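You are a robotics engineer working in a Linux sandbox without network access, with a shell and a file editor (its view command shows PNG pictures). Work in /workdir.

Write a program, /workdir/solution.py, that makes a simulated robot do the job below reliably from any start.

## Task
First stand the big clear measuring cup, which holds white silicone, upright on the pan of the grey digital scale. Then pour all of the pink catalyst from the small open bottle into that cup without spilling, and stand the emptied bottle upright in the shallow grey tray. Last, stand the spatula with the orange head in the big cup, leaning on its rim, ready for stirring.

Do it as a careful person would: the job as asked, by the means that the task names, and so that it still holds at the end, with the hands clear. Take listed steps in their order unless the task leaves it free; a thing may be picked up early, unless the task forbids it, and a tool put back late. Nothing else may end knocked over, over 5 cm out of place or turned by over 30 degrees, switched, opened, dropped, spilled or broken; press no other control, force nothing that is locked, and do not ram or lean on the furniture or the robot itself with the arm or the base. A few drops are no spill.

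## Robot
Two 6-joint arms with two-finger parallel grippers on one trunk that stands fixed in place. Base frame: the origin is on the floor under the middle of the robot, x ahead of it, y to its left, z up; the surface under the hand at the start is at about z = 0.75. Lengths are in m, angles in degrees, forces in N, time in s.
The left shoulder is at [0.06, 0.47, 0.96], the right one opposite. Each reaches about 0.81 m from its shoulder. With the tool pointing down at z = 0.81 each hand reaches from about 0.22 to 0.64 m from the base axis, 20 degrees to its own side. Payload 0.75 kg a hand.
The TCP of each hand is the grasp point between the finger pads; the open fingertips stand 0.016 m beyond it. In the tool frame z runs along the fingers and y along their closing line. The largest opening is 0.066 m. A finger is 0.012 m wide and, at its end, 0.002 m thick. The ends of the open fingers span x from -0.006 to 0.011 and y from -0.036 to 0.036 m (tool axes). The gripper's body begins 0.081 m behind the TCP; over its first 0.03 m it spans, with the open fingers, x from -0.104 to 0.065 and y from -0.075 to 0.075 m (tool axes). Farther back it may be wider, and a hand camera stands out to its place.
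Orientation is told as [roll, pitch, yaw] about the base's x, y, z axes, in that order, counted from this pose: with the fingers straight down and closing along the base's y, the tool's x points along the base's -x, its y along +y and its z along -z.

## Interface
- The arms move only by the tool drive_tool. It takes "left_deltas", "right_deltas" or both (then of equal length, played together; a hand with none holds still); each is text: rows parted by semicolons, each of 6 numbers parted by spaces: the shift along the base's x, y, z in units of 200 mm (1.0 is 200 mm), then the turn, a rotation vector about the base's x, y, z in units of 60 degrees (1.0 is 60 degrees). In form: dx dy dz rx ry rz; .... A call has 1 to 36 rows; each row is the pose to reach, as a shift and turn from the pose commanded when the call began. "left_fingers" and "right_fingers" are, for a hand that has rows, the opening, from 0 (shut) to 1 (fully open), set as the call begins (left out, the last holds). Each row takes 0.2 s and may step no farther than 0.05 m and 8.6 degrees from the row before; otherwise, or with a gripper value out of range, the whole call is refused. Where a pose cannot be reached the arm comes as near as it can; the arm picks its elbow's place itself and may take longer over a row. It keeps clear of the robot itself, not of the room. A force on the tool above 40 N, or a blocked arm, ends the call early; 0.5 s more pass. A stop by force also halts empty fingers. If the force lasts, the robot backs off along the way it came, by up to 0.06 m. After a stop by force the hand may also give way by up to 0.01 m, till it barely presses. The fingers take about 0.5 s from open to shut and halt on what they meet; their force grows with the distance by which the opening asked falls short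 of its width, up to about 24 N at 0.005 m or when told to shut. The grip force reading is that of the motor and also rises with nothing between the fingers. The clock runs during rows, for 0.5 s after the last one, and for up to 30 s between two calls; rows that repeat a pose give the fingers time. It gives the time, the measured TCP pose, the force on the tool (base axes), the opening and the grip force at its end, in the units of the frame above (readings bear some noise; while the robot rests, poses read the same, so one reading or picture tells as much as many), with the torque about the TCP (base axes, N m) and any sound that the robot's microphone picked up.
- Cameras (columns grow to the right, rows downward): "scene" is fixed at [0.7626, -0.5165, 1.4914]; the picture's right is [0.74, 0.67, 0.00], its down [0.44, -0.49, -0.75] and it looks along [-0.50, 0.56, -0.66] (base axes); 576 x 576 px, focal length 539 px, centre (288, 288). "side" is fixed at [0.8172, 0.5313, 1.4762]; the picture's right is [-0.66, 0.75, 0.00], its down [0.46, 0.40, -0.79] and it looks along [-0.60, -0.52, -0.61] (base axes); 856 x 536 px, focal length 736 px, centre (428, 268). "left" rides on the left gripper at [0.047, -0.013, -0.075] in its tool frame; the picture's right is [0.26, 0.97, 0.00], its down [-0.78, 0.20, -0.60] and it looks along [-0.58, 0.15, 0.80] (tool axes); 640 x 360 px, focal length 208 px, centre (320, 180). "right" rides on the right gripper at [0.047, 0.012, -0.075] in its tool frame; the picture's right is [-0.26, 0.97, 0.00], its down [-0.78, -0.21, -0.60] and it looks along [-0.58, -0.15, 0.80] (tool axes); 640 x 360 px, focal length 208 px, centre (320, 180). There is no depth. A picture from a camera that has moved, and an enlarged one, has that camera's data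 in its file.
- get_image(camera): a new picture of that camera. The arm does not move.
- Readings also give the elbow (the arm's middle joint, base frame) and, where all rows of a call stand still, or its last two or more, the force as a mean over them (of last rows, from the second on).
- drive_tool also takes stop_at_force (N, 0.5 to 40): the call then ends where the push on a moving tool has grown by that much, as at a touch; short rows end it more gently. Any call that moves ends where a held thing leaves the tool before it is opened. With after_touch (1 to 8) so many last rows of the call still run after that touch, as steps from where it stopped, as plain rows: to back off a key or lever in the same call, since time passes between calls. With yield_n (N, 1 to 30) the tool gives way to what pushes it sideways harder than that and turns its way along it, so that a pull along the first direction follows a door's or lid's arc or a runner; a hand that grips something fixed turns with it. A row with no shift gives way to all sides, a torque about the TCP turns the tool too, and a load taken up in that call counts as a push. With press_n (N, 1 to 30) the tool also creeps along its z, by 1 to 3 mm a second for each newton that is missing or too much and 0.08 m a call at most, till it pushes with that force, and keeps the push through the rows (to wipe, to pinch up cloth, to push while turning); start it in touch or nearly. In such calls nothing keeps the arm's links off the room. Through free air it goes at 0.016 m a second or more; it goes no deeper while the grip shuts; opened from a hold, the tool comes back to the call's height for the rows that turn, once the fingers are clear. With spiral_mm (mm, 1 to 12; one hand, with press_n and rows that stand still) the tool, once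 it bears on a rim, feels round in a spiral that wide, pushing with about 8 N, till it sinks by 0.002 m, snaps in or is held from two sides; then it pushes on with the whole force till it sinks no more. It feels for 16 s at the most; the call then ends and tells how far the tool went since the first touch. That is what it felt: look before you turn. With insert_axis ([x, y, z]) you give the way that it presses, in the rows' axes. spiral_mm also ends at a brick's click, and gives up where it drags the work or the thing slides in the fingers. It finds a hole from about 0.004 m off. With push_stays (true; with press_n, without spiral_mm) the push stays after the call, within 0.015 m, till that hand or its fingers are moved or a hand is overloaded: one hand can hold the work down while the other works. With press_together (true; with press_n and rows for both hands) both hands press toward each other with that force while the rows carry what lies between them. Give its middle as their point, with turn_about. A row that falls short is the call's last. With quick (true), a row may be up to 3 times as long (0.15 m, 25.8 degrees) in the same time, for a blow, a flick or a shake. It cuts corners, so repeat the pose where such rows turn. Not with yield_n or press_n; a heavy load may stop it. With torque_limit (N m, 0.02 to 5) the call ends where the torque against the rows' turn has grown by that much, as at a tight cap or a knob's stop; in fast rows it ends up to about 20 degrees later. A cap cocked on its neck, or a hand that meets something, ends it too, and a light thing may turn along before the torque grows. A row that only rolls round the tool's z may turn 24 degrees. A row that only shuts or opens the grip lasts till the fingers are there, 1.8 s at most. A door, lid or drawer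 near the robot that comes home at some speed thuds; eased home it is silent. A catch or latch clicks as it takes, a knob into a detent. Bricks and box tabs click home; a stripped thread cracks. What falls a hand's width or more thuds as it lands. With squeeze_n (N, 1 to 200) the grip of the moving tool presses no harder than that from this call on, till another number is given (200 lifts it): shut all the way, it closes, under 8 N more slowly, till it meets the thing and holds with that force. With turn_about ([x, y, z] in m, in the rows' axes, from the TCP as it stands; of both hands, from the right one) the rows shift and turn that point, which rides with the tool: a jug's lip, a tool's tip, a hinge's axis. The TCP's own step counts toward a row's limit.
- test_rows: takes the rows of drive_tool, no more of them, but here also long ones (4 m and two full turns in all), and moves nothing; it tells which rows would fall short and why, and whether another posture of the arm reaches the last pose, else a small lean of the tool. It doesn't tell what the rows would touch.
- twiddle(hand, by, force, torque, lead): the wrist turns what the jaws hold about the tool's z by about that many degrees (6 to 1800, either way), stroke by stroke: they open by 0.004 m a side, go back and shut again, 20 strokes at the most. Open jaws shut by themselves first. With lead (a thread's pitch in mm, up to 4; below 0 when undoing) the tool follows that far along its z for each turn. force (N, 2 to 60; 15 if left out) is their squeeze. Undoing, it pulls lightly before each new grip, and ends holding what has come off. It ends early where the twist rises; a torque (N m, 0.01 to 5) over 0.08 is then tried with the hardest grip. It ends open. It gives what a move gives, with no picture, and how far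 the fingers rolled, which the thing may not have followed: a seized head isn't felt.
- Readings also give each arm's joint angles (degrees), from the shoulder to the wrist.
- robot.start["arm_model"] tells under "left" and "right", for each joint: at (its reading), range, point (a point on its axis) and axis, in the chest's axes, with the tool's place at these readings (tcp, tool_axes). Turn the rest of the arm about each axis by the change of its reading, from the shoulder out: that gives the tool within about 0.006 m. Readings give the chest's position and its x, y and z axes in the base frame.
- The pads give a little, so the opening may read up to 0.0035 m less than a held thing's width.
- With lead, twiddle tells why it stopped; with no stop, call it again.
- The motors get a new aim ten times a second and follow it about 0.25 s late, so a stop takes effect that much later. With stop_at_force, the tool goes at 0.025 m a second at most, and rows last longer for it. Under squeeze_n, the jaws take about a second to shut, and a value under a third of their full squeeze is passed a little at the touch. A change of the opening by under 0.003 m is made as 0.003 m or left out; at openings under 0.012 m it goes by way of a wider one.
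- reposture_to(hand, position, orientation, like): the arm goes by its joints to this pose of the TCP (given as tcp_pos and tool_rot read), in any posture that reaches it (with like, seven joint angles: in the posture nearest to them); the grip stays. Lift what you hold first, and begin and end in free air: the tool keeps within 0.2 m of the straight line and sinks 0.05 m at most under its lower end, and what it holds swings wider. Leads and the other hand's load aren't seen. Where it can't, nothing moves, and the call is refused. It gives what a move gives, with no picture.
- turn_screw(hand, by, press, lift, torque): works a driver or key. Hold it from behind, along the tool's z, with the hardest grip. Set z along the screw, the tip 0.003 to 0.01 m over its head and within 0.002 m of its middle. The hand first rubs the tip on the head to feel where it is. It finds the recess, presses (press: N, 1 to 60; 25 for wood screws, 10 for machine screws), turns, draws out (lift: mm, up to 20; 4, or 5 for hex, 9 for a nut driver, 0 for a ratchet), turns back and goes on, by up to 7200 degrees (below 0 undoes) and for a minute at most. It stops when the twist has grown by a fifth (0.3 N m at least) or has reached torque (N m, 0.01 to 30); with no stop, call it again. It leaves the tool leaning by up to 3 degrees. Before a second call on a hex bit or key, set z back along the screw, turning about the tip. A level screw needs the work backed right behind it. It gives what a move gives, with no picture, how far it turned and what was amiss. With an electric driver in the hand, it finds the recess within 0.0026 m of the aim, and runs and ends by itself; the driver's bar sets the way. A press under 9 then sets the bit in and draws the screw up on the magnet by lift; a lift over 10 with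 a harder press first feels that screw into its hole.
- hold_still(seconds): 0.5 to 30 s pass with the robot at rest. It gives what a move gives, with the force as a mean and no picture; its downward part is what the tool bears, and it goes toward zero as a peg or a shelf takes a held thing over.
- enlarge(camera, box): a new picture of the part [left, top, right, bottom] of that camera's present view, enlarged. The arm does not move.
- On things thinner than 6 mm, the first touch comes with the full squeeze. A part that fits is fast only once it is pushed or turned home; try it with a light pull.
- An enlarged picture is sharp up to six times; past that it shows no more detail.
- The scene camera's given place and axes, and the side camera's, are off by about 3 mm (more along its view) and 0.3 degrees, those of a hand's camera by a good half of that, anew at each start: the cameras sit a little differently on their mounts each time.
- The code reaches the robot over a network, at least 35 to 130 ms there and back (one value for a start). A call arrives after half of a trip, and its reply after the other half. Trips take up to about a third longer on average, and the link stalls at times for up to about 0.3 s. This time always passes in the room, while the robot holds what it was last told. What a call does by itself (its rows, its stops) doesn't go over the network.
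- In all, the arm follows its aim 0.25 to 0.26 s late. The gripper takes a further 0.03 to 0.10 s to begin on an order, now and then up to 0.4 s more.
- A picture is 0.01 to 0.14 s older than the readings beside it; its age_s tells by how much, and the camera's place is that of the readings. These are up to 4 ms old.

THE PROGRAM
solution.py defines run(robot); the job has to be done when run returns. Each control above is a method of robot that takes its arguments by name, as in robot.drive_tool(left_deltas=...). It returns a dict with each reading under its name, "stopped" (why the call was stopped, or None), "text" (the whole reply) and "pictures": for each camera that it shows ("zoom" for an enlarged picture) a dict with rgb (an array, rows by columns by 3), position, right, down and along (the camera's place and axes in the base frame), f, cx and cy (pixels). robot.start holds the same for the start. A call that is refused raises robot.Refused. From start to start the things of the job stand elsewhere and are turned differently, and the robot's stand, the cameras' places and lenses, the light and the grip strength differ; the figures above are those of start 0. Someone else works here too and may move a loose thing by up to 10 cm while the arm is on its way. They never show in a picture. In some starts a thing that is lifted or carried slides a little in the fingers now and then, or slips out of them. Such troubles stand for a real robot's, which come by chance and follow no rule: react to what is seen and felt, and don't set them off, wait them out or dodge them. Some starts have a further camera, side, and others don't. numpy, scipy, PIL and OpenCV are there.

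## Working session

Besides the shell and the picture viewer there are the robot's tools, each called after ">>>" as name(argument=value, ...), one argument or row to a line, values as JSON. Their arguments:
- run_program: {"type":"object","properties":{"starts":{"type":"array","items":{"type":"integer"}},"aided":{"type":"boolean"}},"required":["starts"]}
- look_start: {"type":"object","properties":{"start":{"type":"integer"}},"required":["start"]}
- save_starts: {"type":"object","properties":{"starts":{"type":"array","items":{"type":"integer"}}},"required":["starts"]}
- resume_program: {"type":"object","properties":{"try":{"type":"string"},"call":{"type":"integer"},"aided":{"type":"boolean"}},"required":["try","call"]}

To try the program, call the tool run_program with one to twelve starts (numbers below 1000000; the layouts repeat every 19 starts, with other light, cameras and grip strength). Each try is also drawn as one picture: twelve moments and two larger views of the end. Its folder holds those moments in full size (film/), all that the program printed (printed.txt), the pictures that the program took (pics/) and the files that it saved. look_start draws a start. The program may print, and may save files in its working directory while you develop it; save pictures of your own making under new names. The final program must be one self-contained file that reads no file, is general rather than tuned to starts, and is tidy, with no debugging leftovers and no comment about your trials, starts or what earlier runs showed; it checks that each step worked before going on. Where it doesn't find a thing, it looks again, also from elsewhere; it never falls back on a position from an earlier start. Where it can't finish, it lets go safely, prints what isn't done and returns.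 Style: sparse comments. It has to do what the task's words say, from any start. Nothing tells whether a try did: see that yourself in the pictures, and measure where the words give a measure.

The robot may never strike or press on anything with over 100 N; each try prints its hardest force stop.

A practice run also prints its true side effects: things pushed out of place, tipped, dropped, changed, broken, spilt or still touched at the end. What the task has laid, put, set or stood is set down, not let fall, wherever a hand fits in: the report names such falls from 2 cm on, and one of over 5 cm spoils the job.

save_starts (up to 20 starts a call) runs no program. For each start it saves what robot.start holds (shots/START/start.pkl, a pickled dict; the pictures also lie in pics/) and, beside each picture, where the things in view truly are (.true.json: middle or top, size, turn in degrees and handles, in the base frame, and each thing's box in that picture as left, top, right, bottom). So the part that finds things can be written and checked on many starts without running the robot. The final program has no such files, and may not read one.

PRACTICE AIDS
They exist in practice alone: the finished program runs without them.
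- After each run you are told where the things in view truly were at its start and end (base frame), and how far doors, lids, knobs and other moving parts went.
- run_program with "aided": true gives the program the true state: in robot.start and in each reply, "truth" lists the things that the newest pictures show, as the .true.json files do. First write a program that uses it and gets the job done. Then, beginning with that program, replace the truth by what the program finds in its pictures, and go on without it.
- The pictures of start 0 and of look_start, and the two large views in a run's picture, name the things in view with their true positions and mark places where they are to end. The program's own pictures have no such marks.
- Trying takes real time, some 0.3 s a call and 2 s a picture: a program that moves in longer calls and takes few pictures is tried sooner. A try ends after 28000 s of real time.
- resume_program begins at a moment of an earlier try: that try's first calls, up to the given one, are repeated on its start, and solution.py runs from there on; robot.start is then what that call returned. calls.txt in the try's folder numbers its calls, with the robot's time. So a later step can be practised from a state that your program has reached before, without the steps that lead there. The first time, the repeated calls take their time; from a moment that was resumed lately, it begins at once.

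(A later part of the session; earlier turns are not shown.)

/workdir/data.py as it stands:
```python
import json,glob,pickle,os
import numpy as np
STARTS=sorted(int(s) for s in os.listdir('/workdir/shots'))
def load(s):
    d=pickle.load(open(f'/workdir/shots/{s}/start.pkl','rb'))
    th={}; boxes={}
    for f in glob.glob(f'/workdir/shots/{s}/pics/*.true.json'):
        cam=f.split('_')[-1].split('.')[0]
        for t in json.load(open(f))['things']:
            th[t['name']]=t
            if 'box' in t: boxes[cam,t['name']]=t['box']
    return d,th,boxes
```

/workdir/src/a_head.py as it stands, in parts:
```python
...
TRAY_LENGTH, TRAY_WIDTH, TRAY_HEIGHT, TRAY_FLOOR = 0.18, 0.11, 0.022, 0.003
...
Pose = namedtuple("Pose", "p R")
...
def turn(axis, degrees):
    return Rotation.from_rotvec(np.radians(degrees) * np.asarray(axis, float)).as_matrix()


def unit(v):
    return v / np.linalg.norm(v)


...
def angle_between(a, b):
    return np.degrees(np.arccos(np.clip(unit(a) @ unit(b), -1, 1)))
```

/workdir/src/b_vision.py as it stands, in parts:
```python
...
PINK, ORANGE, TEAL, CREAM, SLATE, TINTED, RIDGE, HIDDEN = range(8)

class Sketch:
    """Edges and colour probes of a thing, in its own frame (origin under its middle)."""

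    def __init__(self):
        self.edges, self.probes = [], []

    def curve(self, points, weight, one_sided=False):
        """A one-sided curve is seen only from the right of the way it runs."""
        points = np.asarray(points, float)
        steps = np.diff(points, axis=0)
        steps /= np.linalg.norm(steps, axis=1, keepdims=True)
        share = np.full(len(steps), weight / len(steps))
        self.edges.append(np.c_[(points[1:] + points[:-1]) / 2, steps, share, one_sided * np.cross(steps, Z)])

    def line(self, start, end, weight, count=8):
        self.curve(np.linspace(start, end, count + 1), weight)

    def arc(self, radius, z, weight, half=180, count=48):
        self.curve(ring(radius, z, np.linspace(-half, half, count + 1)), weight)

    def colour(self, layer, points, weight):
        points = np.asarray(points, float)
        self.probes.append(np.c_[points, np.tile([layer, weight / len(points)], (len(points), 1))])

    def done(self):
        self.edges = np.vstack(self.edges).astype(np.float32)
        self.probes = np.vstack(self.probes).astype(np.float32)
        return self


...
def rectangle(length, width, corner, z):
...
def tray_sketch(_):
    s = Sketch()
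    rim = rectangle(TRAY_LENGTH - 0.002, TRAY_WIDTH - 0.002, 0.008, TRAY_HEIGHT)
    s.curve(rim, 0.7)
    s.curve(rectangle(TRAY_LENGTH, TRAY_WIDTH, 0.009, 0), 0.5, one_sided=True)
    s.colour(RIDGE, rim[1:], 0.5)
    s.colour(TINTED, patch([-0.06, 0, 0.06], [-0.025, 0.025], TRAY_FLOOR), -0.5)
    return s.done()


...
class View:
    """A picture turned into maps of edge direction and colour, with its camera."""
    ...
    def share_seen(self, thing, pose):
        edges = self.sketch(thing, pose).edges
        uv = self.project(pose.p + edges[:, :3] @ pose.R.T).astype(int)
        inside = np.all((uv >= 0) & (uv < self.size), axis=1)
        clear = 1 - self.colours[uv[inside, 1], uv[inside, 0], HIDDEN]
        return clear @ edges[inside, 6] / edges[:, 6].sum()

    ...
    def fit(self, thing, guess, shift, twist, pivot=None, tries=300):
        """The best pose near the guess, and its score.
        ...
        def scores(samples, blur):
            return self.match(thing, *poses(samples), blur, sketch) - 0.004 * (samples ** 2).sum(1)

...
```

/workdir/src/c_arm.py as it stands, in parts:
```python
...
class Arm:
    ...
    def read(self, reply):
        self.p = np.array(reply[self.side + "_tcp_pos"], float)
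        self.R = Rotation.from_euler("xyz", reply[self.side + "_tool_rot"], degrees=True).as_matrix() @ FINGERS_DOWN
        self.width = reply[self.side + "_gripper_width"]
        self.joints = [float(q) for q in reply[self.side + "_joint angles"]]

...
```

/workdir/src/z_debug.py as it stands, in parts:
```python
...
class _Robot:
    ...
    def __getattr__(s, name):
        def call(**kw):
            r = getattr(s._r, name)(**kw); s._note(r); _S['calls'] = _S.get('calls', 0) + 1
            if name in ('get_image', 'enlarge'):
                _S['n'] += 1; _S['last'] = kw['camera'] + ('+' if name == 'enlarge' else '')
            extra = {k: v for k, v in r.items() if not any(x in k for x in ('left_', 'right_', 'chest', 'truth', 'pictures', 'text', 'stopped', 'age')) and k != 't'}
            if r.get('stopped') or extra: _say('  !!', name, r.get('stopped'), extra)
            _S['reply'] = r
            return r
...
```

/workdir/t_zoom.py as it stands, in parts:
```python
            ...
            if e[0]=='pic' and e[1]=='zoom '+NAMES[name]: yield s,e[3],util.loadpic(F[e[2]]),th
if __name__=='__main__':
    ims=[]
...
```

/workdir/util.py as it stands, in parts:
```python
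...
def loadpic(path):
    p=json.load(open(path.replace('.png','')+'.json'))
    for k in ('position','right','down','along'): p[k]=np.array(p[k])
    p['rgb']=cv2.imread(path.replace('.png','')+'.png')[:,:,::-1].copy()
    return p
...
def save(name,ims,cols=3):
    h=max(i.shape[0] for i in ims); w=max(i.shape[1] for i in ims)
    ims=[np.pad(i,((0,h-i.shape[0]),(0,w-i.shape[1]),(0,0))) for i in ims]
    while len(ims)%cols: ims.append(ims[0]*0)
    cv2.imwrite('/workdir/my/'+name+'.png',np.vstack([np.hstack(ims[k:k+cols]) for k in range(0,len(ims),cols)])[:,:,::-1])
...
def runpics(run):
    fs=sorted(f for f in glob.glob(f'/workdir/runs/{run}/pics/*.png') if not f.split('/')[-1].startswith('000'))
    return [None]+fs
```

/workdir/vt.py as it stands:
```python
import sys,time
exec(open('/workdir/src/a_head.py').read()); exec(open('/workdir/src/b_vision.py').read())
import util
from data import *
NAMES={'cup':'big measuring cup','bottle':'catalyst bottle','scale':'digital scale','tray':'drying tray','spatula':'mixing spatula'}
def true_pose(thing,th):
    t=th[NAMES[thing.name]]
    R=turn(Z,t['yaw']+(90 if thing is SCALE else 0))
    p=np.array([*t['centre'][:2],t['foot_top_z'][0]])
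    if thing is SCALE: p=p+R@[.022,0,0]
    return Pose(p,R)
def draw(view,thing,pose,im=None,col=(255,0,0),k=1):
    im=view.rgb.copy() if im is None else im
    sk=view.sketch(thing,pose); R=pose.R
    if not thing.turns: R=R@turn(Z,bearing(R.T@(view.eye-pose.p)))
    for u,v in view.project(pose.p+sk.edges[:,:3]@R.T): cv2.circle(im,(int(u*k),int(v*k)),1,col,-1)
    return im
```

```bash
cd /workdir && sed -i "s/('left_', 'right_', 'chest'/('allow', 'left_', 'right_', 'chest'/" src/z_debug.py && grep -v allow runs/010_start0/trace.txt | cut -c1-200 | sed 's/  */ /g'
```

```text
 0.0 TRUE cup [0.358, 0.287, 0.811] yaw -55.0 tilt 0
 0.0 TRUE bottle [0.46, -0.197, 0.804] yaw -126.0 tilt 0
 0.0 TRUE tray [0.29, -0.08, 0.761] yaw -90.0 tilt 0
 0.0 TRUE spatula [0.366, -0.273, 0.754] yaw 175.0 tilt 0
 0.0 TRUE scale [0.37, 0.1, 0.762] yaw -90.0 tilt 0
 1.0 go l [ 0.302 0.186 1.148 90.64 -49.58 ] err [-0.1 0.1 -0.1] off [0. 0. 0. 0. 0.] F [2.3, -2.7, 2.4] w 0.066 q [ 50 6 0 65 0 109 50] #1
 6.2 go l [ 0.296 0.428 1.08 90. 0. ] err [ 1.8 -1.3 -4.4] off [0. 0. 0. 0. 0.] F [11.3, -3.3, 7.3] w 0.066 q [ 10 -21 0 108 0 94 0] #3
 7.2 go l [ 0.296 0.428 1.08 90. 0. ] err [ 1.6 -1.2 -4.6] off [0. 0. 0. 0. 0.] F [10.0, -3.6, 7.1] w 0.066 q [ 10 -21 0 109 0 94 0] #4
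 8.2 go l [ 0.296 0.428 1.08 90. 0. ] err [-0.8 0.1 -3. ] off [-2. 1. 5. 0. 0.] F [3.8, -2.6, -4.1] w 0.066 q [ 10 -22 0 109 0 95 0] #5
 9.2 go l [ 0.296 0.428 1.08 90. 0. ] err [-0.8 1. -1.7] off [-1. 1. 8. 0. 0.] F [-0.9, -1.2, -9.9] w 0.066 q [ 10 -22 0 108 0 95 0] #6
 10.2 go r [ 0.276 -0.088 1.117 90.67 60.398] err [ 0. -0.2 0.2] off [0. 0. 0. 0. 0.] F [-1.6, -0.5, -1.5] w 0.066 q [ 60 20 0 52 0 109 60] #7
 16.4 go r [ 0.296 -0.428 1.08 90. 0. ] err [ 2. 1. -4.6] off [0. 0. 0. 0. 0.] F [10.9, 3.3, 6.0] w 0.066 q [ 10 -21 0 109 0 94 0] #9
 17.4 go r [ 0.296 -0.428 1.08 90. 0. ] err [ 1.9 0.9 -4.7] off [0. 0. 0. 0. 0.] F [10.0, 3.4, 5.7] w 0.066 q [ 10 -21 0 109 0 94 0] #10
 18.4 go r [ 0.296 -0.428 1.08 90. 0. ] err [-0.4 0. -3.1] off [-2. -1. 5. 0. 0.] F [3.2, 2.1, -4.1] w 0.066 q [ 10 -22 0 109 0 94 0] #11
 19.4 go r [ 0.296 -0.428 1.08 90. 0. ] err [-1.2 -0.6 -0.7] off [-2. -1. 8. 0. 0.] F [0.2, 1.2, -7.4] w 0.066 q [ 10 -22 0 108 0 95 0] #12
 21.2 fingers left 0.6 0.04
 21.2 !! get_image None {'taken': ''}
 21.2 !! get_image None {'taken': ''}
 21.2 !! enlarge None {'3.27 times; it has an f, cx and cy of its own': ''}
 21.2 fit 3 scene+ scale 1.23 seen 0.97 [0.391 0.101 0.75 ] up [0. 0.] yaw -0
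 21.2 !! enlarge None {'2.02 times; it has an f, cx and cy of its own': ''}
 21.2 fit 4 side+ scale 1.01 seen 1.00 [0.394 0.102 0.75 ] up [0. 0.] yaw 0
 21.2 find scale [0.392 0.102 0.75 ]
 28.7 go l [ 0.296 0.428 1.08 90. 0. ] err [-0.2 1.4 2. ] off [-1. 1. 8. 0. 0.] F [1.8, -0.4, -1.5] w 0.04 q [ 10 -22 0 108 0 95 0] #18
 33.5 go l [ 0.35 0.115 1. 90. 57.216] err [-2. 4.9 1.2] off [-1. 1. 8. 0. 0.] F [-11.9, 16.2, -7.6] w 0.04 q [ 51 20 0 74 0 87 -57] #19
 34.6 go l [ 0.35 0.115 0.962 90. 57.216] err [-1.1 2.9 6.2] off [-1. 1. 8. 0. 0.] F [3.2, -3.4, 6.6] w 0.04 q [ 51 21 0 79 0 81 -57] #20
 35.6 go l [ 0.35 0.115 0.962 90. 57.216] err [ 0.6 0.8 -1.5] off [ 0. -2. 1. 0. 0.] F [-1.3, 2.0, 3.7] w 0.04 q [ 51 22 0 79 0 80 -57] #21
 36.6 go l [ 0.35 0.115 0.962 90. 57.216] err [ 0.6 0.8 -1.9] off [ 0. -2. 1. 0. 0.] F [-2.7, 3.3, 2.9] w 0.04 q [ 51 22 0 79 0 80 -57] #22
 36.6 !! get_image None {'taken': ''}
 36.6 fit 5 left scale 1.27 seen 0.96 [0.401 0.111 0.756] up [-2.1 -2.1] yaw 0
 36.6 sight scale [0.393 0.104 0.755] [0. 0.]
 36.6 !! get_image None {'taken': ''}
 36.6 !! get_image None {'taken': ''}
 36.6 !! enlarge None {'5.59 times; it has an f, cx and cy of its own': ''}
 36.6 fit 8 scene+ cup 0.80 seen 0.99 [0.356 0.286 0.75 ] up [0. 0.] yaw 0
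 36.6 !! enlarge None {'2.79 times; it has an f, cx and cy of its own': ''}
 36.6 fit 9 side+ cup 0.59 seen 1.00 [0.36 0.29 0.75] up [0. 0.] yaw 0
 36.6 find cup [0.358 0.288 0.75 ]
 41.4 go l [ 0.35 0.115 1. 90. 57.216] err [ -0.3 1.5 -15.3] off [ 0. -2. 1. 0. 0.] F [-5.7, 7.1, -8.8] w 0.04 q [ 51 22 0 74 0 86 -57] #28
 44.4 go l [ 0.32 0.311 1. 90. 90. ] err [ 2. -3. -6.2] off [ 0. -2. 1. 0. 0.] F [10.7, -7.4, 2.4] w 0.04 q [ 32 -7 0 111 0 78 -90] #29
 45.8 go l [ 0.32 0.311 0.927 90. 90. ] err [-0.1 -1.7 2.5] off [ 0. -2. 1. 0. 0.] F [2.1, -0.8, 7.5] w 0.04 q [ 32 -4 0 121 0 64 -90] #30
 46.8 go l [ 0.32 0.311 0.922 90. 90. ] err [ 0.6 -2.2 1.6] off [ 0. -2. 1. 0. 0.] F [1.4, -1.3, 6.9] w 0.04 q [ 32 -4 0 121 0 62 -90] #31
 46.8 !! get_image None {'taken': ''}
 46.8 fit 10 left cup 0.91 seen 0.90 [0.362 0.302 0.758] up [-1.4 -3.3] yaw 0
 46.8 sight cup [0.358 0.292 0.758] [0. 0.]
 48.2 go l [ 0.319 0.315 0.93 90. 90. ] err [-0.7 -2.2 -6.7] off [ 0. -2. 1. 0. 0.] F [4.7, -3.9, -2.9] w 0.04 q [ 31 -4 0 121 0 63 -90] #33
 49.2 go l [ 0.319 0.315 0.93 90. 90. ] err [-3.8 1.6 -3.6] off [1. 0. 8. 0. 0.] F [-1.3, -1.0, -10.9] w 0.04 q [ 31 -4 0 121 0 65 -90] #34
 50.2 go l [ 0.319 0.315 0.93 90. 90. ] err [0.6 0.7 2.1] off [ 5. -1. 12. 0. 0.] F [-4.6, 1.1, -7.4] w 0.04 q [ 31 -4 0 120 0 66 -90] #35
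 50.2 !! get_image None {'taken': ''}
 50.2 fit 11 left cup 0.91 seen 0.89 [0.362 0.304 0.759] up [-1.2 -3.5] yaw 0
 50.2 sight cup [0.358 0.293 0.759] [0. 0.]
 52.9 go l [ 0.32 0.316 0.851 90. 90. ] err [ 5. -1.5 12. ] off [ 5. -1. 12. 0. 0.] F [3.4, -2.4, 6.8] w 0.04 q [ 31 4 0 126 0 50 -90] #37
 54.1 go l [ 0.32 0.316 0.851 90. 90. ] err [0.7 0.3 0.4] off [-0. 0. -0. 0. 0.] F [3.3, -1.6, 5.9] w 0.04 q [ 31 4 0 128 0 47 -90] #38
 55.9 TRUE cup [0.359, 0.297, 0.812] yaw -41.0 tilt 1
 55.9 fingers left 0 0.0032
 58.0 TRUE cup [0.347, 0.302, 0.852] yaw -42.0 tilt 7
 58.0 go l [ 0.32 0.316 0.911 90. 90. ] err [ -6.1 4. -14.5] off [-0. 0. -0. 0. 0.] F [0.3, 0.6, -13.4] w 0.0027 q [ 31 -1 0 124 0 59 -90] #40
 59.2 TRUE cup [0.353, 0.298, 0.866] yaw -42.0 tilt 7
 59.2 go l [ 0.32 0.316 0.911 90. 90. ] err [ 0.3 -0. -0.5] off [ 6. -4. 14. 0. 0.] F [-1.8, -0.4, -12.4] w 0.0027 q [ 31 -1 0 122 0 62 -90] #41
 59.2 !! get_image None {'taken': ''}
 59.2 !! get_image None {'taken': ''}
 59.2 TRUE cup [0.355, 0.297, 0.867] yaw -42.0 tilt 7
 59.2 !! enlarge None {'3.15 times; it has an f, cx and cy of its own': ''}
 59.2 fit 14 scene+ scale 1.14 seen 0.87 [0.406 0.079 0.775] up [0. 0.] yaw -0
 59.2 !! enlarge None {'1.99 times; it has an f, cx and cy of its own': ''}
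 59.2 fit 15 side+ scale 0.94 seen 0.91 [0.411 0.12 0.775] up [0. 0.] yaw 0
 59.2 find scale [0.406 0.079 0.775]
 69.8 TRUE cup [0.41, 0.087, 0.898] yaw -60.0 tilt 5
 69.8 go l [ 0.378 0.114 0.937 90. 90. ] err [4.5 0.9 4.7] off [ 6. -4. 14. 0. 0.] F [-13.4, 16.3, -8.5] w 0.0027 q [ 48 27 0 74 0 80 -90] #46
 70.8 TRUE cup [0.406, 0.084, 0.897] yaw -60.0 tilt 5
 70.8 go l [ 0.378 0.114 0.937 90. 90. ] err [ 1.4 -2.3 3.4] off [ 1. -5. 9. 0. 0.] F [4.6, -3.6, 4.0] w 0.0027 q [ 48 27 0 74 0 80 -90] #47
 71.8 TRUE cup [0.404, 0.086, 0.891] yaw -60.0 tilt 6
 71.8 go l [ 0.378 0.114 0.937 90. 90. ] err [-0.4 -0.7 -2.4] off [-0. -2. 6. 0. 0.] F [5.6, -6.5, 4.2] w 0.0027 q [ 48 27 0 75 0 79 -90] #48
 72.9 TRUE cup [0.404, 0.085, 0.883] yaw -60.0 tilt 5
 72.9 go l [ 0.378 0.114 0.925 90. 90. ] err [-1.2 -1. 1.4] off [-0. -2. 6. 0. 0.] F [4.2, -4.4, 3.8] w 0.0027 q [ 48 27 0 77 0 77 -90] #49
 73.9 TRUE cup [0.404, 0.085, 0.874] yaw -60.0 tilt 5
 73.9 go l [ 0.378 0.114 0.917 90. 90. ] err [-0.5 -2.2 0.3] off [-0. -2. 5. 0. 0.] F [4.0, -3.2, 3.8] w 0.0027 q [ 48 28 0 78 0 75 -90] #50
 74.9 TRUE cup [0.405, 0.084, 0.869] yaw -60.0 tilt 5
 74.9 go l [ 0.378 0.114 0.913 90. 90. ] err [-0.4 -2. -0.4] off [-0. -2. 5. 0. 0.] F [3.0, -3.4, 4.3] w 0.0027 q [ 48 28 0 78 0 75 -90] #51
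 75.9 TRUE cup [0.405, 0.084, 0.866] yaw -60.0 tilt 5
 75.9 go l [ 0.378 0.114 0.909 90. 90. ] err [-0.5 -2.1 -0.3] off [-0. -2. 5. 0. 0.] F [3.3, -2.9, 4.7] w 0.0027 q [ 48 28 0 79 0 74 -90] #52
 76.9 TRUE cup [0.404, 0.085, 0.863] yaw -60.0 tilt 5
 76.9 go l [ 0.378 0.114 0.905 90. 90. ] err [-0.8 -1.8 0.7] off [-0. -2. 5. 0. 0.] F [3.0, -3.6, 4.6] w 0.0027 q [ 48 28 0 79 0 74 -90] #53
 77.9 TRUE cup [0.404, 0.085, 0.858] yaw -60.0 tilt 5
 77.9 go l [ 0.378 0.114 0.901 90. 90. ] err [-1.2 -1.4 0.2] off [-0. -2. 5. 0. 0.] F [2.7, -3.2, 3.9] w 0.0027 q [ 48 29 0 80 0 73 -90] #54
 78.9 TRUE cup [0.405, 0.085, 0.853] yaw -60.0 tilt 5
 78.9 go l [ 0.378 0.114 0.897 90. 90. ] err [-0.8 -1.7 -0.4] off [-0. -2. 5. 0. 0.] F [2.8, -3.1, 3.6] w 0.0027 q [ 48 29 0 80 0 72 -90] #55
 79.9 TRUE cup [0.405, 0.085, 0.85] yaw -60.0 tilt 5
 79.9 go l [ 0.378 0.114 0.893 90. 90. ] err [-0.9 -1.6 -0.2] off [-0. -2. 5. 0. 0.] F [3.2, -3.3, 4.3] w 0.0027 q [ 48 29 0 80 0 72 -90] #56
 80.9 TRUE cup [0.404, 0.086, 0.846] yaw -60.0 tilt 5
 80.9 go l [ 0.378 0.114 0.889 90. 90. ] err [-1.1 -1.3 -0.4] off [-0. -2. 5. 0. 0.] F [2.9, -3.8, 4.0] w 0.0027 q [ 48 29 0 81 0 71 -90] #57
 81.8 TRUE cup [0.405, 0.085, 0.842] yaw -60.0 tilt 5
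 81.8 go l [ 0.378 0.114 0.885 90. 90. ] err [-1. -1.6 0. ] off [-0. -2. 5. 0. 0.] F [2.9, -4.1, 3.9] w 0.0027 q [ 48 30 0 81 0 70 -90] #58
 82.8 TRUE cup [0.404, 0.086, 0.839] yaw -60.0 tilt 5
 82.8 go l [ 0.378 0.114 0.881 90. 90. ] err [-1.5 -1. 1. ] off [-0. -2. 5. 0. 0.] F [1.5, -3.2, 4.9] w 0.0027 q [ 48 30 0 81 0 70 -90] #59
 83.8 go l [ 0.378 0.114 0.877 90. 90. ] err [-1.5 -1.3 4.1] off [-0. -2. 5. 0. 0.] F [4.1, -3.7, 10.9] w 0.0027 q [ 48 30 0 82 0 69 -90] #60
 84.8 go l [ 0.378 0.114 0.873 90. 90. ] err [-1.2 -1.6 6.7] off [-0. -2. 5. 0. 0.] F [2.3, -3.7, 14.8] w 0.0027 q [ 48 30 0 82 0 69 -90] #61
 84.8 touch left -17.3
 86.6 TRUE cup [0.402, 0.087, 0.836] yaw -60.0 tilt 0
 86.6 fingers left 0.6 0.0398
 89.2 go l [ 0.378 0.114 0.977 90. 90. ] err [ -1.7 -0.9 -20.1] off [-0. -2. 5. 0. 0.] F [-3.2, 2.1, -8.6] w 0.0398 q [ 48 27 0 71 0 85 -90] #63
 90.4 go l [ 0.378 0.114 0.977 90. 90. ] err [ 0.4 -1. -0. ] off [ 1. -1. 25. 0. 0.] F [-2.2, 1.5, -9.6] w 0.0398 q [ 48 27 0 67 0 88 -90] #64
 90.4 !! get_image None {'taken': ''}
 90.4 fit 16 left cup 0.97 seen 0.93 [0.412 0.102 0.783] up [-2.2 -3.3] yaw 0
 90.4 sight cup [0.405 0.09 0.783] [0. 0.]
 91.9 go l [ 0.378 0.114 1. 90. 90. ] err [ 0.6 -0.9 0. ] off [ 1. -1. 25. 0. 0.] F [-2.4, 2.3, -8.5] w 0.0398 q [ 48 27 0 63 0 93 -90] #66
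 97.9 go l [ 0.296 0.428 1.08 90. 0. ] err [ 5.8 -2.5 20.2] off [ 1. -1. 25. 0. 0.] F [11.5, -3.0, 5.7] w 0.0398 q [ 10 -20 0 103 0 98 0] #67
 98.8 go l [ 0.296 0.428 1.08 90. 0. ] err [ 5.6 -2.4 20. ] off [ 1. -1. 25. 0. 0.] F [11.8, -3.5, 5.5] w 0.0398 q [ 10 -20 0 103 0 98 0] #68
 99.8 go l [ 0.296 0.428 1.08 90. 0. ] err [-1.8 -0.1 1.3] off [-4. 1. 5. 0. 0.] F [11.8, -3.4, 7.4] w 0.0398 q [ 10 -22 0 108 0 95 0] #69
 101.4 fingers right 1 0.066
 101.4 !! get_image None {'taken': ''}
 101.4 !! get_image None {'taken': ''}
 101.4 !! enlarge None {'4.80 times; it has an f, cx and cy of its own': ''}
 101.4 fit 19 scene+ cup 0.72 seen 0.92 [0.404 0.085 0.775] up [0. 0.] yaw 0
 101.4 !! enlarge None {'3.01 times; it has an f, cx and cy of its own': ''}
 101.4 fit 20 side+ cup 0.70 seen 0.96 [0.404 0.09 0.775] up [0. 0.] yaw 0
 101.4 find cup [0.404 0.088 0.775]
 105.6 go r [ 0.296 -0.428 1.08 90. 0. ] err [-1.4 -1.1 4.8] off [-2. -1. 8. 0. 0.] F [0.8, -0.1, -0.2] w 0.066 q [ 10 -22 0 108 0 95 0] #75
 117.0 go r [ 0.378 0.045 1. 10. -170. ] err [-1.3 -4.2 -3. ] off [-2. -1. 8. 0. 0.] F [-6.8, -11.8, 4.1] w 0.066 q [ 58 22 0 105 0 -26 -169] #77
 118.0 go r [ 0.378 0.045 0.995 10. -170. ] err [-1.4 -3.1 -0.4] off [-2. -1. 8. 0. 0.] F [-3.2, -8.1, 4.4] w 0.066 q [ 58 22 0 105 0 -26 -170] #78
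 119.0 go r [ 0.378 0.045 0.995 10. -170. ] err [-0.2 -0.4 -0.9] off [-0. 2. 8. 0. 0.] F [-6.1, -13.5, 1.7] w 0.066 q [ 58 23 0 105 0 -26 -170] #79
 120.0 go r [ 0.378 0.045 0.995 10. -170. ] err [-0.2 -0.2 -0.8] off [-0. 2. 8. 0. 0.] F [-6.0, -11.1, 0.0] w 0.066 q [ 58 23 0 105 0 -26 -170] #80
 120.0 !! get_image None {'taken': ''}
 120.0 fit 21 right cup 0.84 seen 0.88 [0.394 0.082 0.782] up [ 3.6 -2.8] yaw -1
 120.0 sight cup [0.407 0.072 0.782] [0. 0.]
 121.4 go r [ 0.38 0.03 1.002 10. -170. ] err [ 0.1 4.6 -17.7] off [-0. 2. 8. 0. 0.] F [8.1, 14.1, -4.1] w 0.066 q [ 58 22 0 106 0 -26 -170] #82
 122.4 go r [ 0.38 0.03 1.002 10. -170. ] err [0. 0.3 2.5] off [-0. -2. 26. 0. 0.] F [7.7, 12.3, -6.3] w 0.066 q [ 57 20 0 107 0 -24 -170] #83
 122.4 !! get_image None {'taken': ''}
 122.4 fit 22 right cup 0.79 seen 1.00 [0.395 0.083 0.783] up [ 3.4 -3. ] yaw -1
 122.4 sight cup [0.408 0.071 0.782] [0. 0.]
 122.4 !! get_image None {'taken': ''}
 122.4 !! get_image None {'taken': ''}
 122.4 !! enlarge None {'3.67 times; it has an f, cx and cy of its own': ''}
 122.4 fit 25 scene+ tray 1.01 seen 0.93 [ 0.289 -0.08 0.75 ] up [0. 0.] yaw 90
 122.4 !! enlarge None {'2.78 times; it has an f, cx and cy of its own': ''}
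 122.4 fit 26 side+ tray 0.76 seen 1.00 [ 0.292 -0.077 0.75 ] up [0. 0.] yaw 90
 122.4 find tray [ 0.29 -0.079 0.75 ]
 129.9 go r [ 0.38 0.03 1.002 10. -170. ] err [-0.3 -0.9 2.7] off [-0. -2. 26. 0. 0.] F [5.0, 9.3, -5.8] w 0.066 q [ 57 19 0 107 0 -24 -170] #89
 132.3 go r [ 0.27 -0.113 1. 30. -170. ] err [ 2.7 -0.9 15.9] off [-0. -2. 26. 0. 0.] F [7.6, 11.1, -3.4] w 0.066 q [ 59 -15 0 134 -4 2 -165] #90
 133.7 go r [ 0.27 -0.113 0.95 30. -170. ] err [ 0.2 -3.8 25.5] off [-0. -2. 26. 0. 0.] F [2.0, 1.4, 6.7] w 0.066 q [ 59 -10 0 139 1 -9 -171] #91
 134.9 go r [ 0.27 -0.113 0.95 30. -170. ] err [ 1.2 0.2 -0.3] off [-0. 1. 0. 0. 0.] F [0.7, 1.1, 7.9] w 0.066 q [ 60 -5 0 141 0 -15 -171] #92
 135.9 go r [ 0.27 -0.113 0.95 30. -170. ] err [ 1.1 0.2 -0.8] off [-0. 1. 0. 0. 0.] F [0.4, 0.3, 7.3] w 0.066 q [ 60 -5 0 141 0 -15 -171] #93
 135.9 !! get_image None {'taken': ''}
 135.9 fit 27 right tray 0.87 seen 0.88 [ 0.28 -0.083 0.726] up [9.3 2.2] yaw 87
 135.9 sight tray [ 0.316 -0.074 0.732] [0. 0.]
 137.8 go r [ 0.295 -0.108 0.932 30. -170. ] err [-3.1 -1. -5.5] off [-0. 1. 0. 0. 0.] F [-5.2, -8.0, 4.7] w 0.066 q [ 57 1 0 139 1 -19 -171] #95
 138.7 go r [ 0.295 -0.108 0.932 30. -170. ] err [ 0.2 -0.7 -4.1] off [3. 2. 6. 0. 0.] F [-3.4, -6.5, -4.0] w 0.066 q [ 57 1 0 138 0 -18 -170] #96
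 139.7 go r [ 0.295 -0.108 0.932 30. -170. ] err [ 0.4 -0.4 -4.6] off [ 2. 3. 10. 0. 0.] F [-2.4, -1.9, -9.5] w 0.066 q [ 57 1 0 138 1 -17 -171] #97
 140.7 go r [ 0.295 -0.108 0.932 30. -170. ] err [ 0.9 -0.7 -2.5] off [ 2. 3. 15. 0. 0.] F [1.4, -0.6, -12.3] w 0.066 q [ 57 1 0 138 1 -16 -171] #98
 140.7 !! get_image None {'taken': ''}
 140.7 fit 28 right tray 0.79 seen 0.91 [ 0.29 -0.083 0.728] up [3.5 4. ] yaw 86
 140.7 sight tray [ 0.302 -0.07 0.73 ] [0. 0.]
 142.2 go r [ 0.281 -0.104 0.93 30. -170. ] err [3.5 2.1 1.4] off [ 2. 3. 15. 0. 0.] F [5.4, 9.2, -6.5] w 0.066 q [ 59 0 0 138 0 -16 -170] #100
 143.2 go r [ 0.281 -0.104 0.93 30. -170. ] err [-2.2 0.1 -0.3] off [-1. 1. 13. 0. 0.] F [5.8, 12.9, -5.3] w 0.066 q [ 59 0 0 139 0 -16 -170] #101
 143.2 !! get_image None {'taken': ''}
 143.2 fit 29 right tray 0.76 seen 0.83 [ 0.282 -0.085 0.727] up [4.1 5.9] yaw 87
 143.2 sight tray [ 0.296 -0.064 0.731] [0. 0.]
 144.8 go r [ 0.276 -0.099 0.931 30. -170. ] err [-1.6 -2. -0.4] off [-1. 1. 13. 0. 0.] F [2.6, -0.1, -5.0] w 0.066 q [ 60 0 0 139 1 -16 -171] #103
 144.8 !! get_image None {'taken': ''}
 144.8 fit 30 right tray 0.75 seen 0.83 [ 0.282 -0.086 0.726] up [2.7 5.8] yaw 87
 144.8 sight tray [ 0.292 -0.065 0.729] [0. 0.]
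 147.0 fingers right 1 0.066
 147.0 !! get_image None {'taken': ''}
 147.0 !! get_image None {'taken': ''}
 147.0 !! enlarge None {'4.68 times; it has an f, cx and cy of its own': ''}
 147.0 fit 33 scene+ bottle 1.14 seen 1.00 [ 0.458 -0.197 0.75 ] up [0. 0.] yaw 0
 147.0 !! enlarge None {'4.06 times; it has an f, cx and cy of its own': ''}
 147.0 fit 34 side+ bottle 0.94 seen 1.00 [ 0.461 -0.196 0.75 ] up [0. 0.] yaw 0
 147.0 find bottle [ 0.46 -0.196 0.75 ]
 151.1 go r [ 0.276 -0.099 1. 30. -170. ] err [-3.4 -0.7 -4.8] off [-1. 1. 13. 0. 0.] F [0.2, 1.0, -11.0] w 0.066 q [ 60 -10 0 133 6 -1 -173] #110
 160.5 go r [ 0.377 -0.253 1. 30. 0. ] err [-1.1 3.8 4.1] off [-1. 1. 13. 0. 0.] F [10.9, 7.3, 1.5] w 0.066 q [ 35 -19 0 140 74 0 -75] #112
 161.3 MISHAP the right hand fell short
 161.3 CRASH Traceback (most recent call last):
 File "solution.py", line 853, in run
 _run(_Robot(robot))
 ~~~~^^^^^^^^^^^^^^^
 File "solution.py", line 791, in run
 job.pour()
 ~~~~~~~~^^
 File "solution.py", line 691, in pour
 self.take_bottle(BOTTLE)
 ~~~~~~~~~~~~~~~~^^^^^^^^
 File "solution.py", line 670, in take_bottle
 arm.travel(behind(bottle, 0.1) + 0.01 * UP)
 ~~~~~~~~~~^^^^^^^^^^^^^^^^^^^^^^^^^^^^^^^^^
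 File "solution.py", line 529, in travel
 self.settle(s)
 ~~~~~~~~~~~^^^
 File "solution.py", line 494, in settle
 self.go(s, pace)
 ~~~~~~~^^^^^^^^^
 File "solution.py", line 828, in g
 r = f(self, *a, **k); after(self, r, *a, **k); return r
 File "solution.py", line 486, in go
 self.send([stance(self.at(*c[:3]), *c[3:]) for c in path])
 ~~~~~~~~~^^^^^^^^^^^^^^^^^^^^^^^^^^^^^^^^^^^^^^^^^^^^^^^^^
 File "solution.py", line 473, in send
 raise Mishap(reply["stopped"] or f"the {self.side} hand fell short")
<run_path>.Mishap: the right hand fell short
```

```bash
cd /workdir && cat > show.py <<'E'
"""show.py run n n n ... : pictures with guess (blue) and fit (red)"""
from vt import *
import pickle,glob
def fits(run): return pickle.load(open(f'/workdir/runs/{run}/fits.pkl','rb'))
THINGS={t.name:t for t in globals().values() if isinstance(t,Thing)}
def overlay(run,n,plain=False):
    F=util.runpics(run); p=util.loadpic(F[n]); v=View(p); im=v.rgb.copy()
    for f in fits(run):
        if f[0]==n and not plain and f[2] in THINGS:
            if '-g' in sys.argv: im=draw(v,THINGS[f[2]],Pose(*f[3]),im,(0,0,255))
            im=draw(v,THINGS[f[2]],Pose(*f[4]),im); cv2.putText(im,'%s %.2f'%(f[2],f[5]),(5,45),0,.6,(255,0,0),2)
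    cv2.putText(im,'%s #%d'%(run,n),(5,20),0,.6,(255,0,0),2)
    k=min(640/im.shape[1],400/im.shape[0]); return cv2.resize(im,None,fx=k,fy=k,interpolation=cv2.INTER_AREA) if k<1 else im
if __name__=='__main__':
    ims=[]
    for a in sys.argv[1:]:
        if 'start' in a: run=a
        elif a[0]!='-': ims.append(overlay(run,int(a),'-p' in sys.argv))
    util.save('z',ims,2 if len(ims)<=4 else 3)
E
python show.py 010_start0 27 30 21 11
```

```text
(no output)
```

View /workdir/my/z.png

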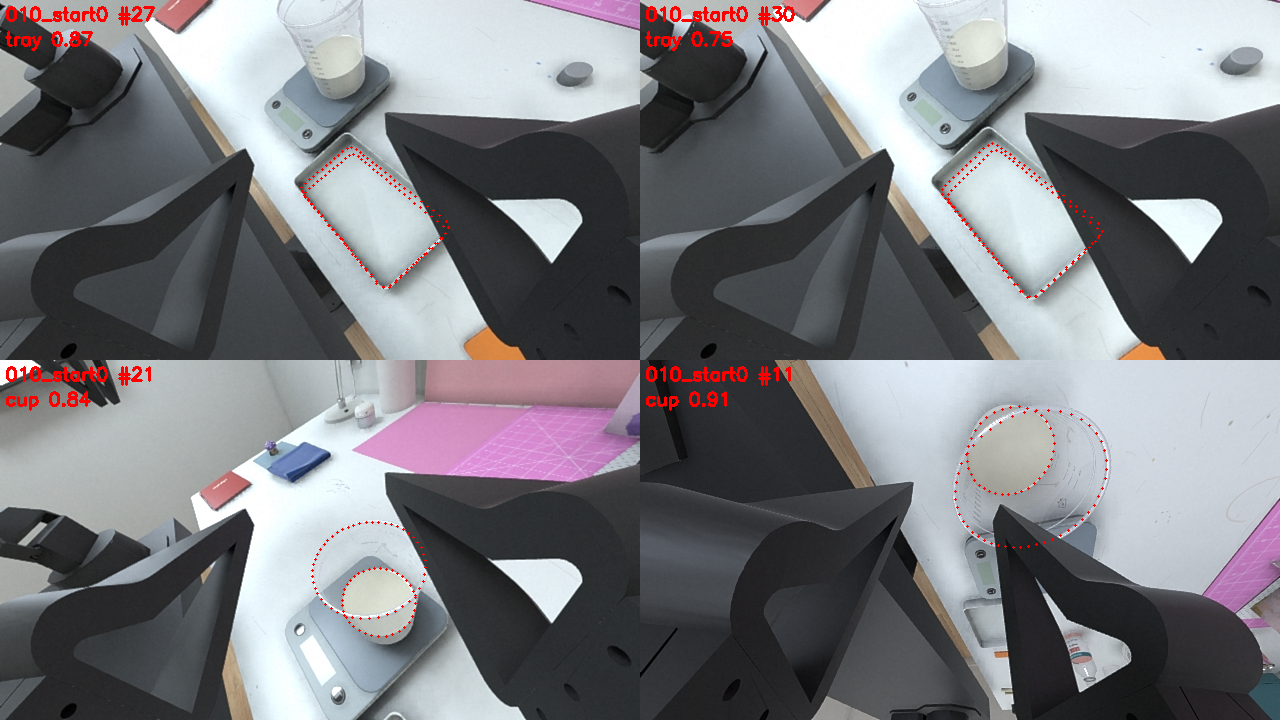

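```bash
cd /workdir && python - <<'E'
s=open('src/b_vision.py').read()
s=s.replace('''    s.colour(RIDGE, rim[1:], 0.5)''','''    s.curve(rectangle(TRAY_LENGTH - 0.005, TRAY_WIDTH - 0.005, 0.007, TRAY_FLOOR)[::-1], WF, one_sided=True)
    s.colour(RIDGE, rim[1:], 0.5)''')
s=s.replace("- 0.004 * (samples ** 2).sum(1)","- PW * (samples ** 2).sum(1)").replace("class Sketch:","WF,PW=.3,.01\nclass Sketch:",1)
open('src/b_vision.py','w').write(s)
E
cat > t_single.py <<'E'
import vt
from vt import *
import pickle
from multiprocessing import Pool
cv2.setNumThreads(1)
np.set_printoptions(precision=1,suppress=True,linewidth=200)
out=pickle.load(open('my/cal.pkl','rb'))
CFG=eval(sys.argv[2]); thing=eval(sys.argv[1])
def one(a):
    s,(cam,n,q,tcp,R,dp,dR,sc,names)=a
    if len(names)<3 or sc<.78: return []
    T=true_pose(thing,load(s)[1])
    if np.linalg.norm(T.p-tcp)>.33: return []
    v=View(util.loadpic(util.runpics(f'009_start{s}')[n]))
    ref=Pose(tcp+dR.T@(T.p-tcp-dp),dR.T@T.R)
    if v.share_seen(thing,ref)<.7: return []
    r=[]
    def lev(P):
        up=P.R[:,2]; return tcp+turn(unit(np.cross(up,Z)),angle_between(up,Z))@(P.p-tcp)
    for wf,pw,sh,tw in CFG:
        vt.WF,vt.PW=wf,pw
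        P,score=v.fit(thing,Pose(T.p+np.random.default_rng(n).normal(0,.004,3)*[1,1,0],T.R),sh,tw,pivot=tcp)
        r.append(np.r_[(lev(P)-lev(ref))*1000,angle_between(P.R[:,2],ref.R[:,2]),score])
    return [r]
with Pool(2) as P: r=np.array(sum(P.map(one,[(s,x) for s in out for x in out[s][0]]),[]))
print(len(r))
for k,c in enumerate(CFG): print(c,'xy',np.percentile(np.hypot(r[:,k,0],r[:,k,1]),[50,80,95,100]),'z',np.percentile(abs(r[:,k,2]),[50,80,95,100]),'tilt',np.percentile(r[:,k,3],[50,80,100]),'score',np.percentile(r[:,k,4],[0,10,50])*100)
E
time python t_single.py TRAY "[(0,.004,.012,3.5),(.3,.004,.012,3.5),(0,.012,[.01,.01,.007],3),(.3,.012,[.01,.01,.007],3),(.5,.012,[.01,.01,.007],3),(.3,.025,[.01,.01,.007],3)]"
```

```text
36
(0, 0.004, 0.012, 3.5) xy [ 4.6 12.1 19.8 27.6] z [ 3.  10.2 15.9 26. ] tilt [1.3 3.2 6.8] score [56.3 72.2 83.5]
(0.3, 0.004, 0.012, 3.5) xy [ 3.7  8.6 14.5 19.8] z [ 2.8  7.  20.  30.5] tilt [1.  2.3 5.2] score [72.2 79.5 94.1]
(0, 0.012, [0.01, 0.01, 0.007], 3) xy [ 3.9  5.7 11.2 14.9] z [ 1.5  3.1  7.6 13.9] tilt [0.8 1.5 4.4] score [63.7 69.1 81.6]
(0.3, 0.012, [0.01, 0.01, 0.007], 3) xy [ 3.2  6.2 11.8 15.4] z [ 1.7  3.4  6.9 13.9] tilt [0.9 1.6 4.5] score [70.5 79.5 92.9]
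(0.5, 0.012, [0.01, 0.01, 0.007], 3) xy [ 3.6  7.1 11.5 15.9] z [ 2.1  3.4  6.5 14. ] tilt [0.9 1.7 4.7] score [ 74.6  84.3 100.2]
(0.3, 0.025, [0.01, 0.01, 0.007], 3) xy [ 3.9  6.4 10.9 15.5] z [ 1.6  3.1  5.5 14.9] tilt [1.  1.7 4.7] score [70.3 79.1 92.1]
real	1m0.395s
user	1m50.154s
sys	0m4.551s
```

```bash
cd /workdir && for t in CUP SCALE SPATULA; do echo $t; python t_single.py $t "[(.3,.004,.012,3.5),(.3,.015,[.01,.01,.007],3)]"; done; grep -n "WF\|PW" src/b_vision.py
```

```text
CUP
9
(0.3, 0.004, 0.012, 3.5) xy [ 6.4  8.4 10.2 10.9] z [ 5.  16.  17.5 17.8] tilt [1.  1.6 1.9] score [76.6 80.2 82.1]
(0.3, 0.015, [0.01, 0.01, 0.007], 3) xy [2.5 5.  7.  7.6] z [3.7 5.4 6.7 6.9] tilt [0.8 1.4 2.1] score [76.3 78.5 80.5]
SCALE
51
(0.3, 0.004, 0.012, 3.5) xy [ 3.2  5.8 11.7 16.5] z [1.8 3.4 6.7 9.7] tilt [0.9 1.3 4. ] score [107.5 119.  127.3]
(0.3, 0.015, [0.01, 0.01, 0.007], 3) xy [ 3.4  6.8 10.9 18.1] z [1.5 2.5 4.5 6.4] tilt [0.8 1.4 3.8] score [107.3 117.6 127.1]
SPATULA
9
(0.3, 0.004, 0.012, 3.5) xy [10.  17.7 25.5 26.5] z [ 5.2 12.5 14.9 15.4] tilt [2.1 2.4 5.5] score [181.2 186.4 190.6]
(0.3, 0.015, [0.01, 0.01, 0.007], 3) xy [ 6.6 10.8 17.4 21.7] z [ 5.7 10.4 15.2 15.5] tilt [2.1 2.5 5.3] score [180.7 186.3 190.3]
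6:WF,PW=.3,.01
116:    s.curve(rectangle(TRAY_LENGTH - 0.005, TRAY_WIDTH - 0.005, 0.007, TRAY_FLOOR)[::-1], WF, one_sided=True)
294:            return self.match(thing, *poses(samples), blur, sketch) - PW * (samples ** 2).sum(1)
```

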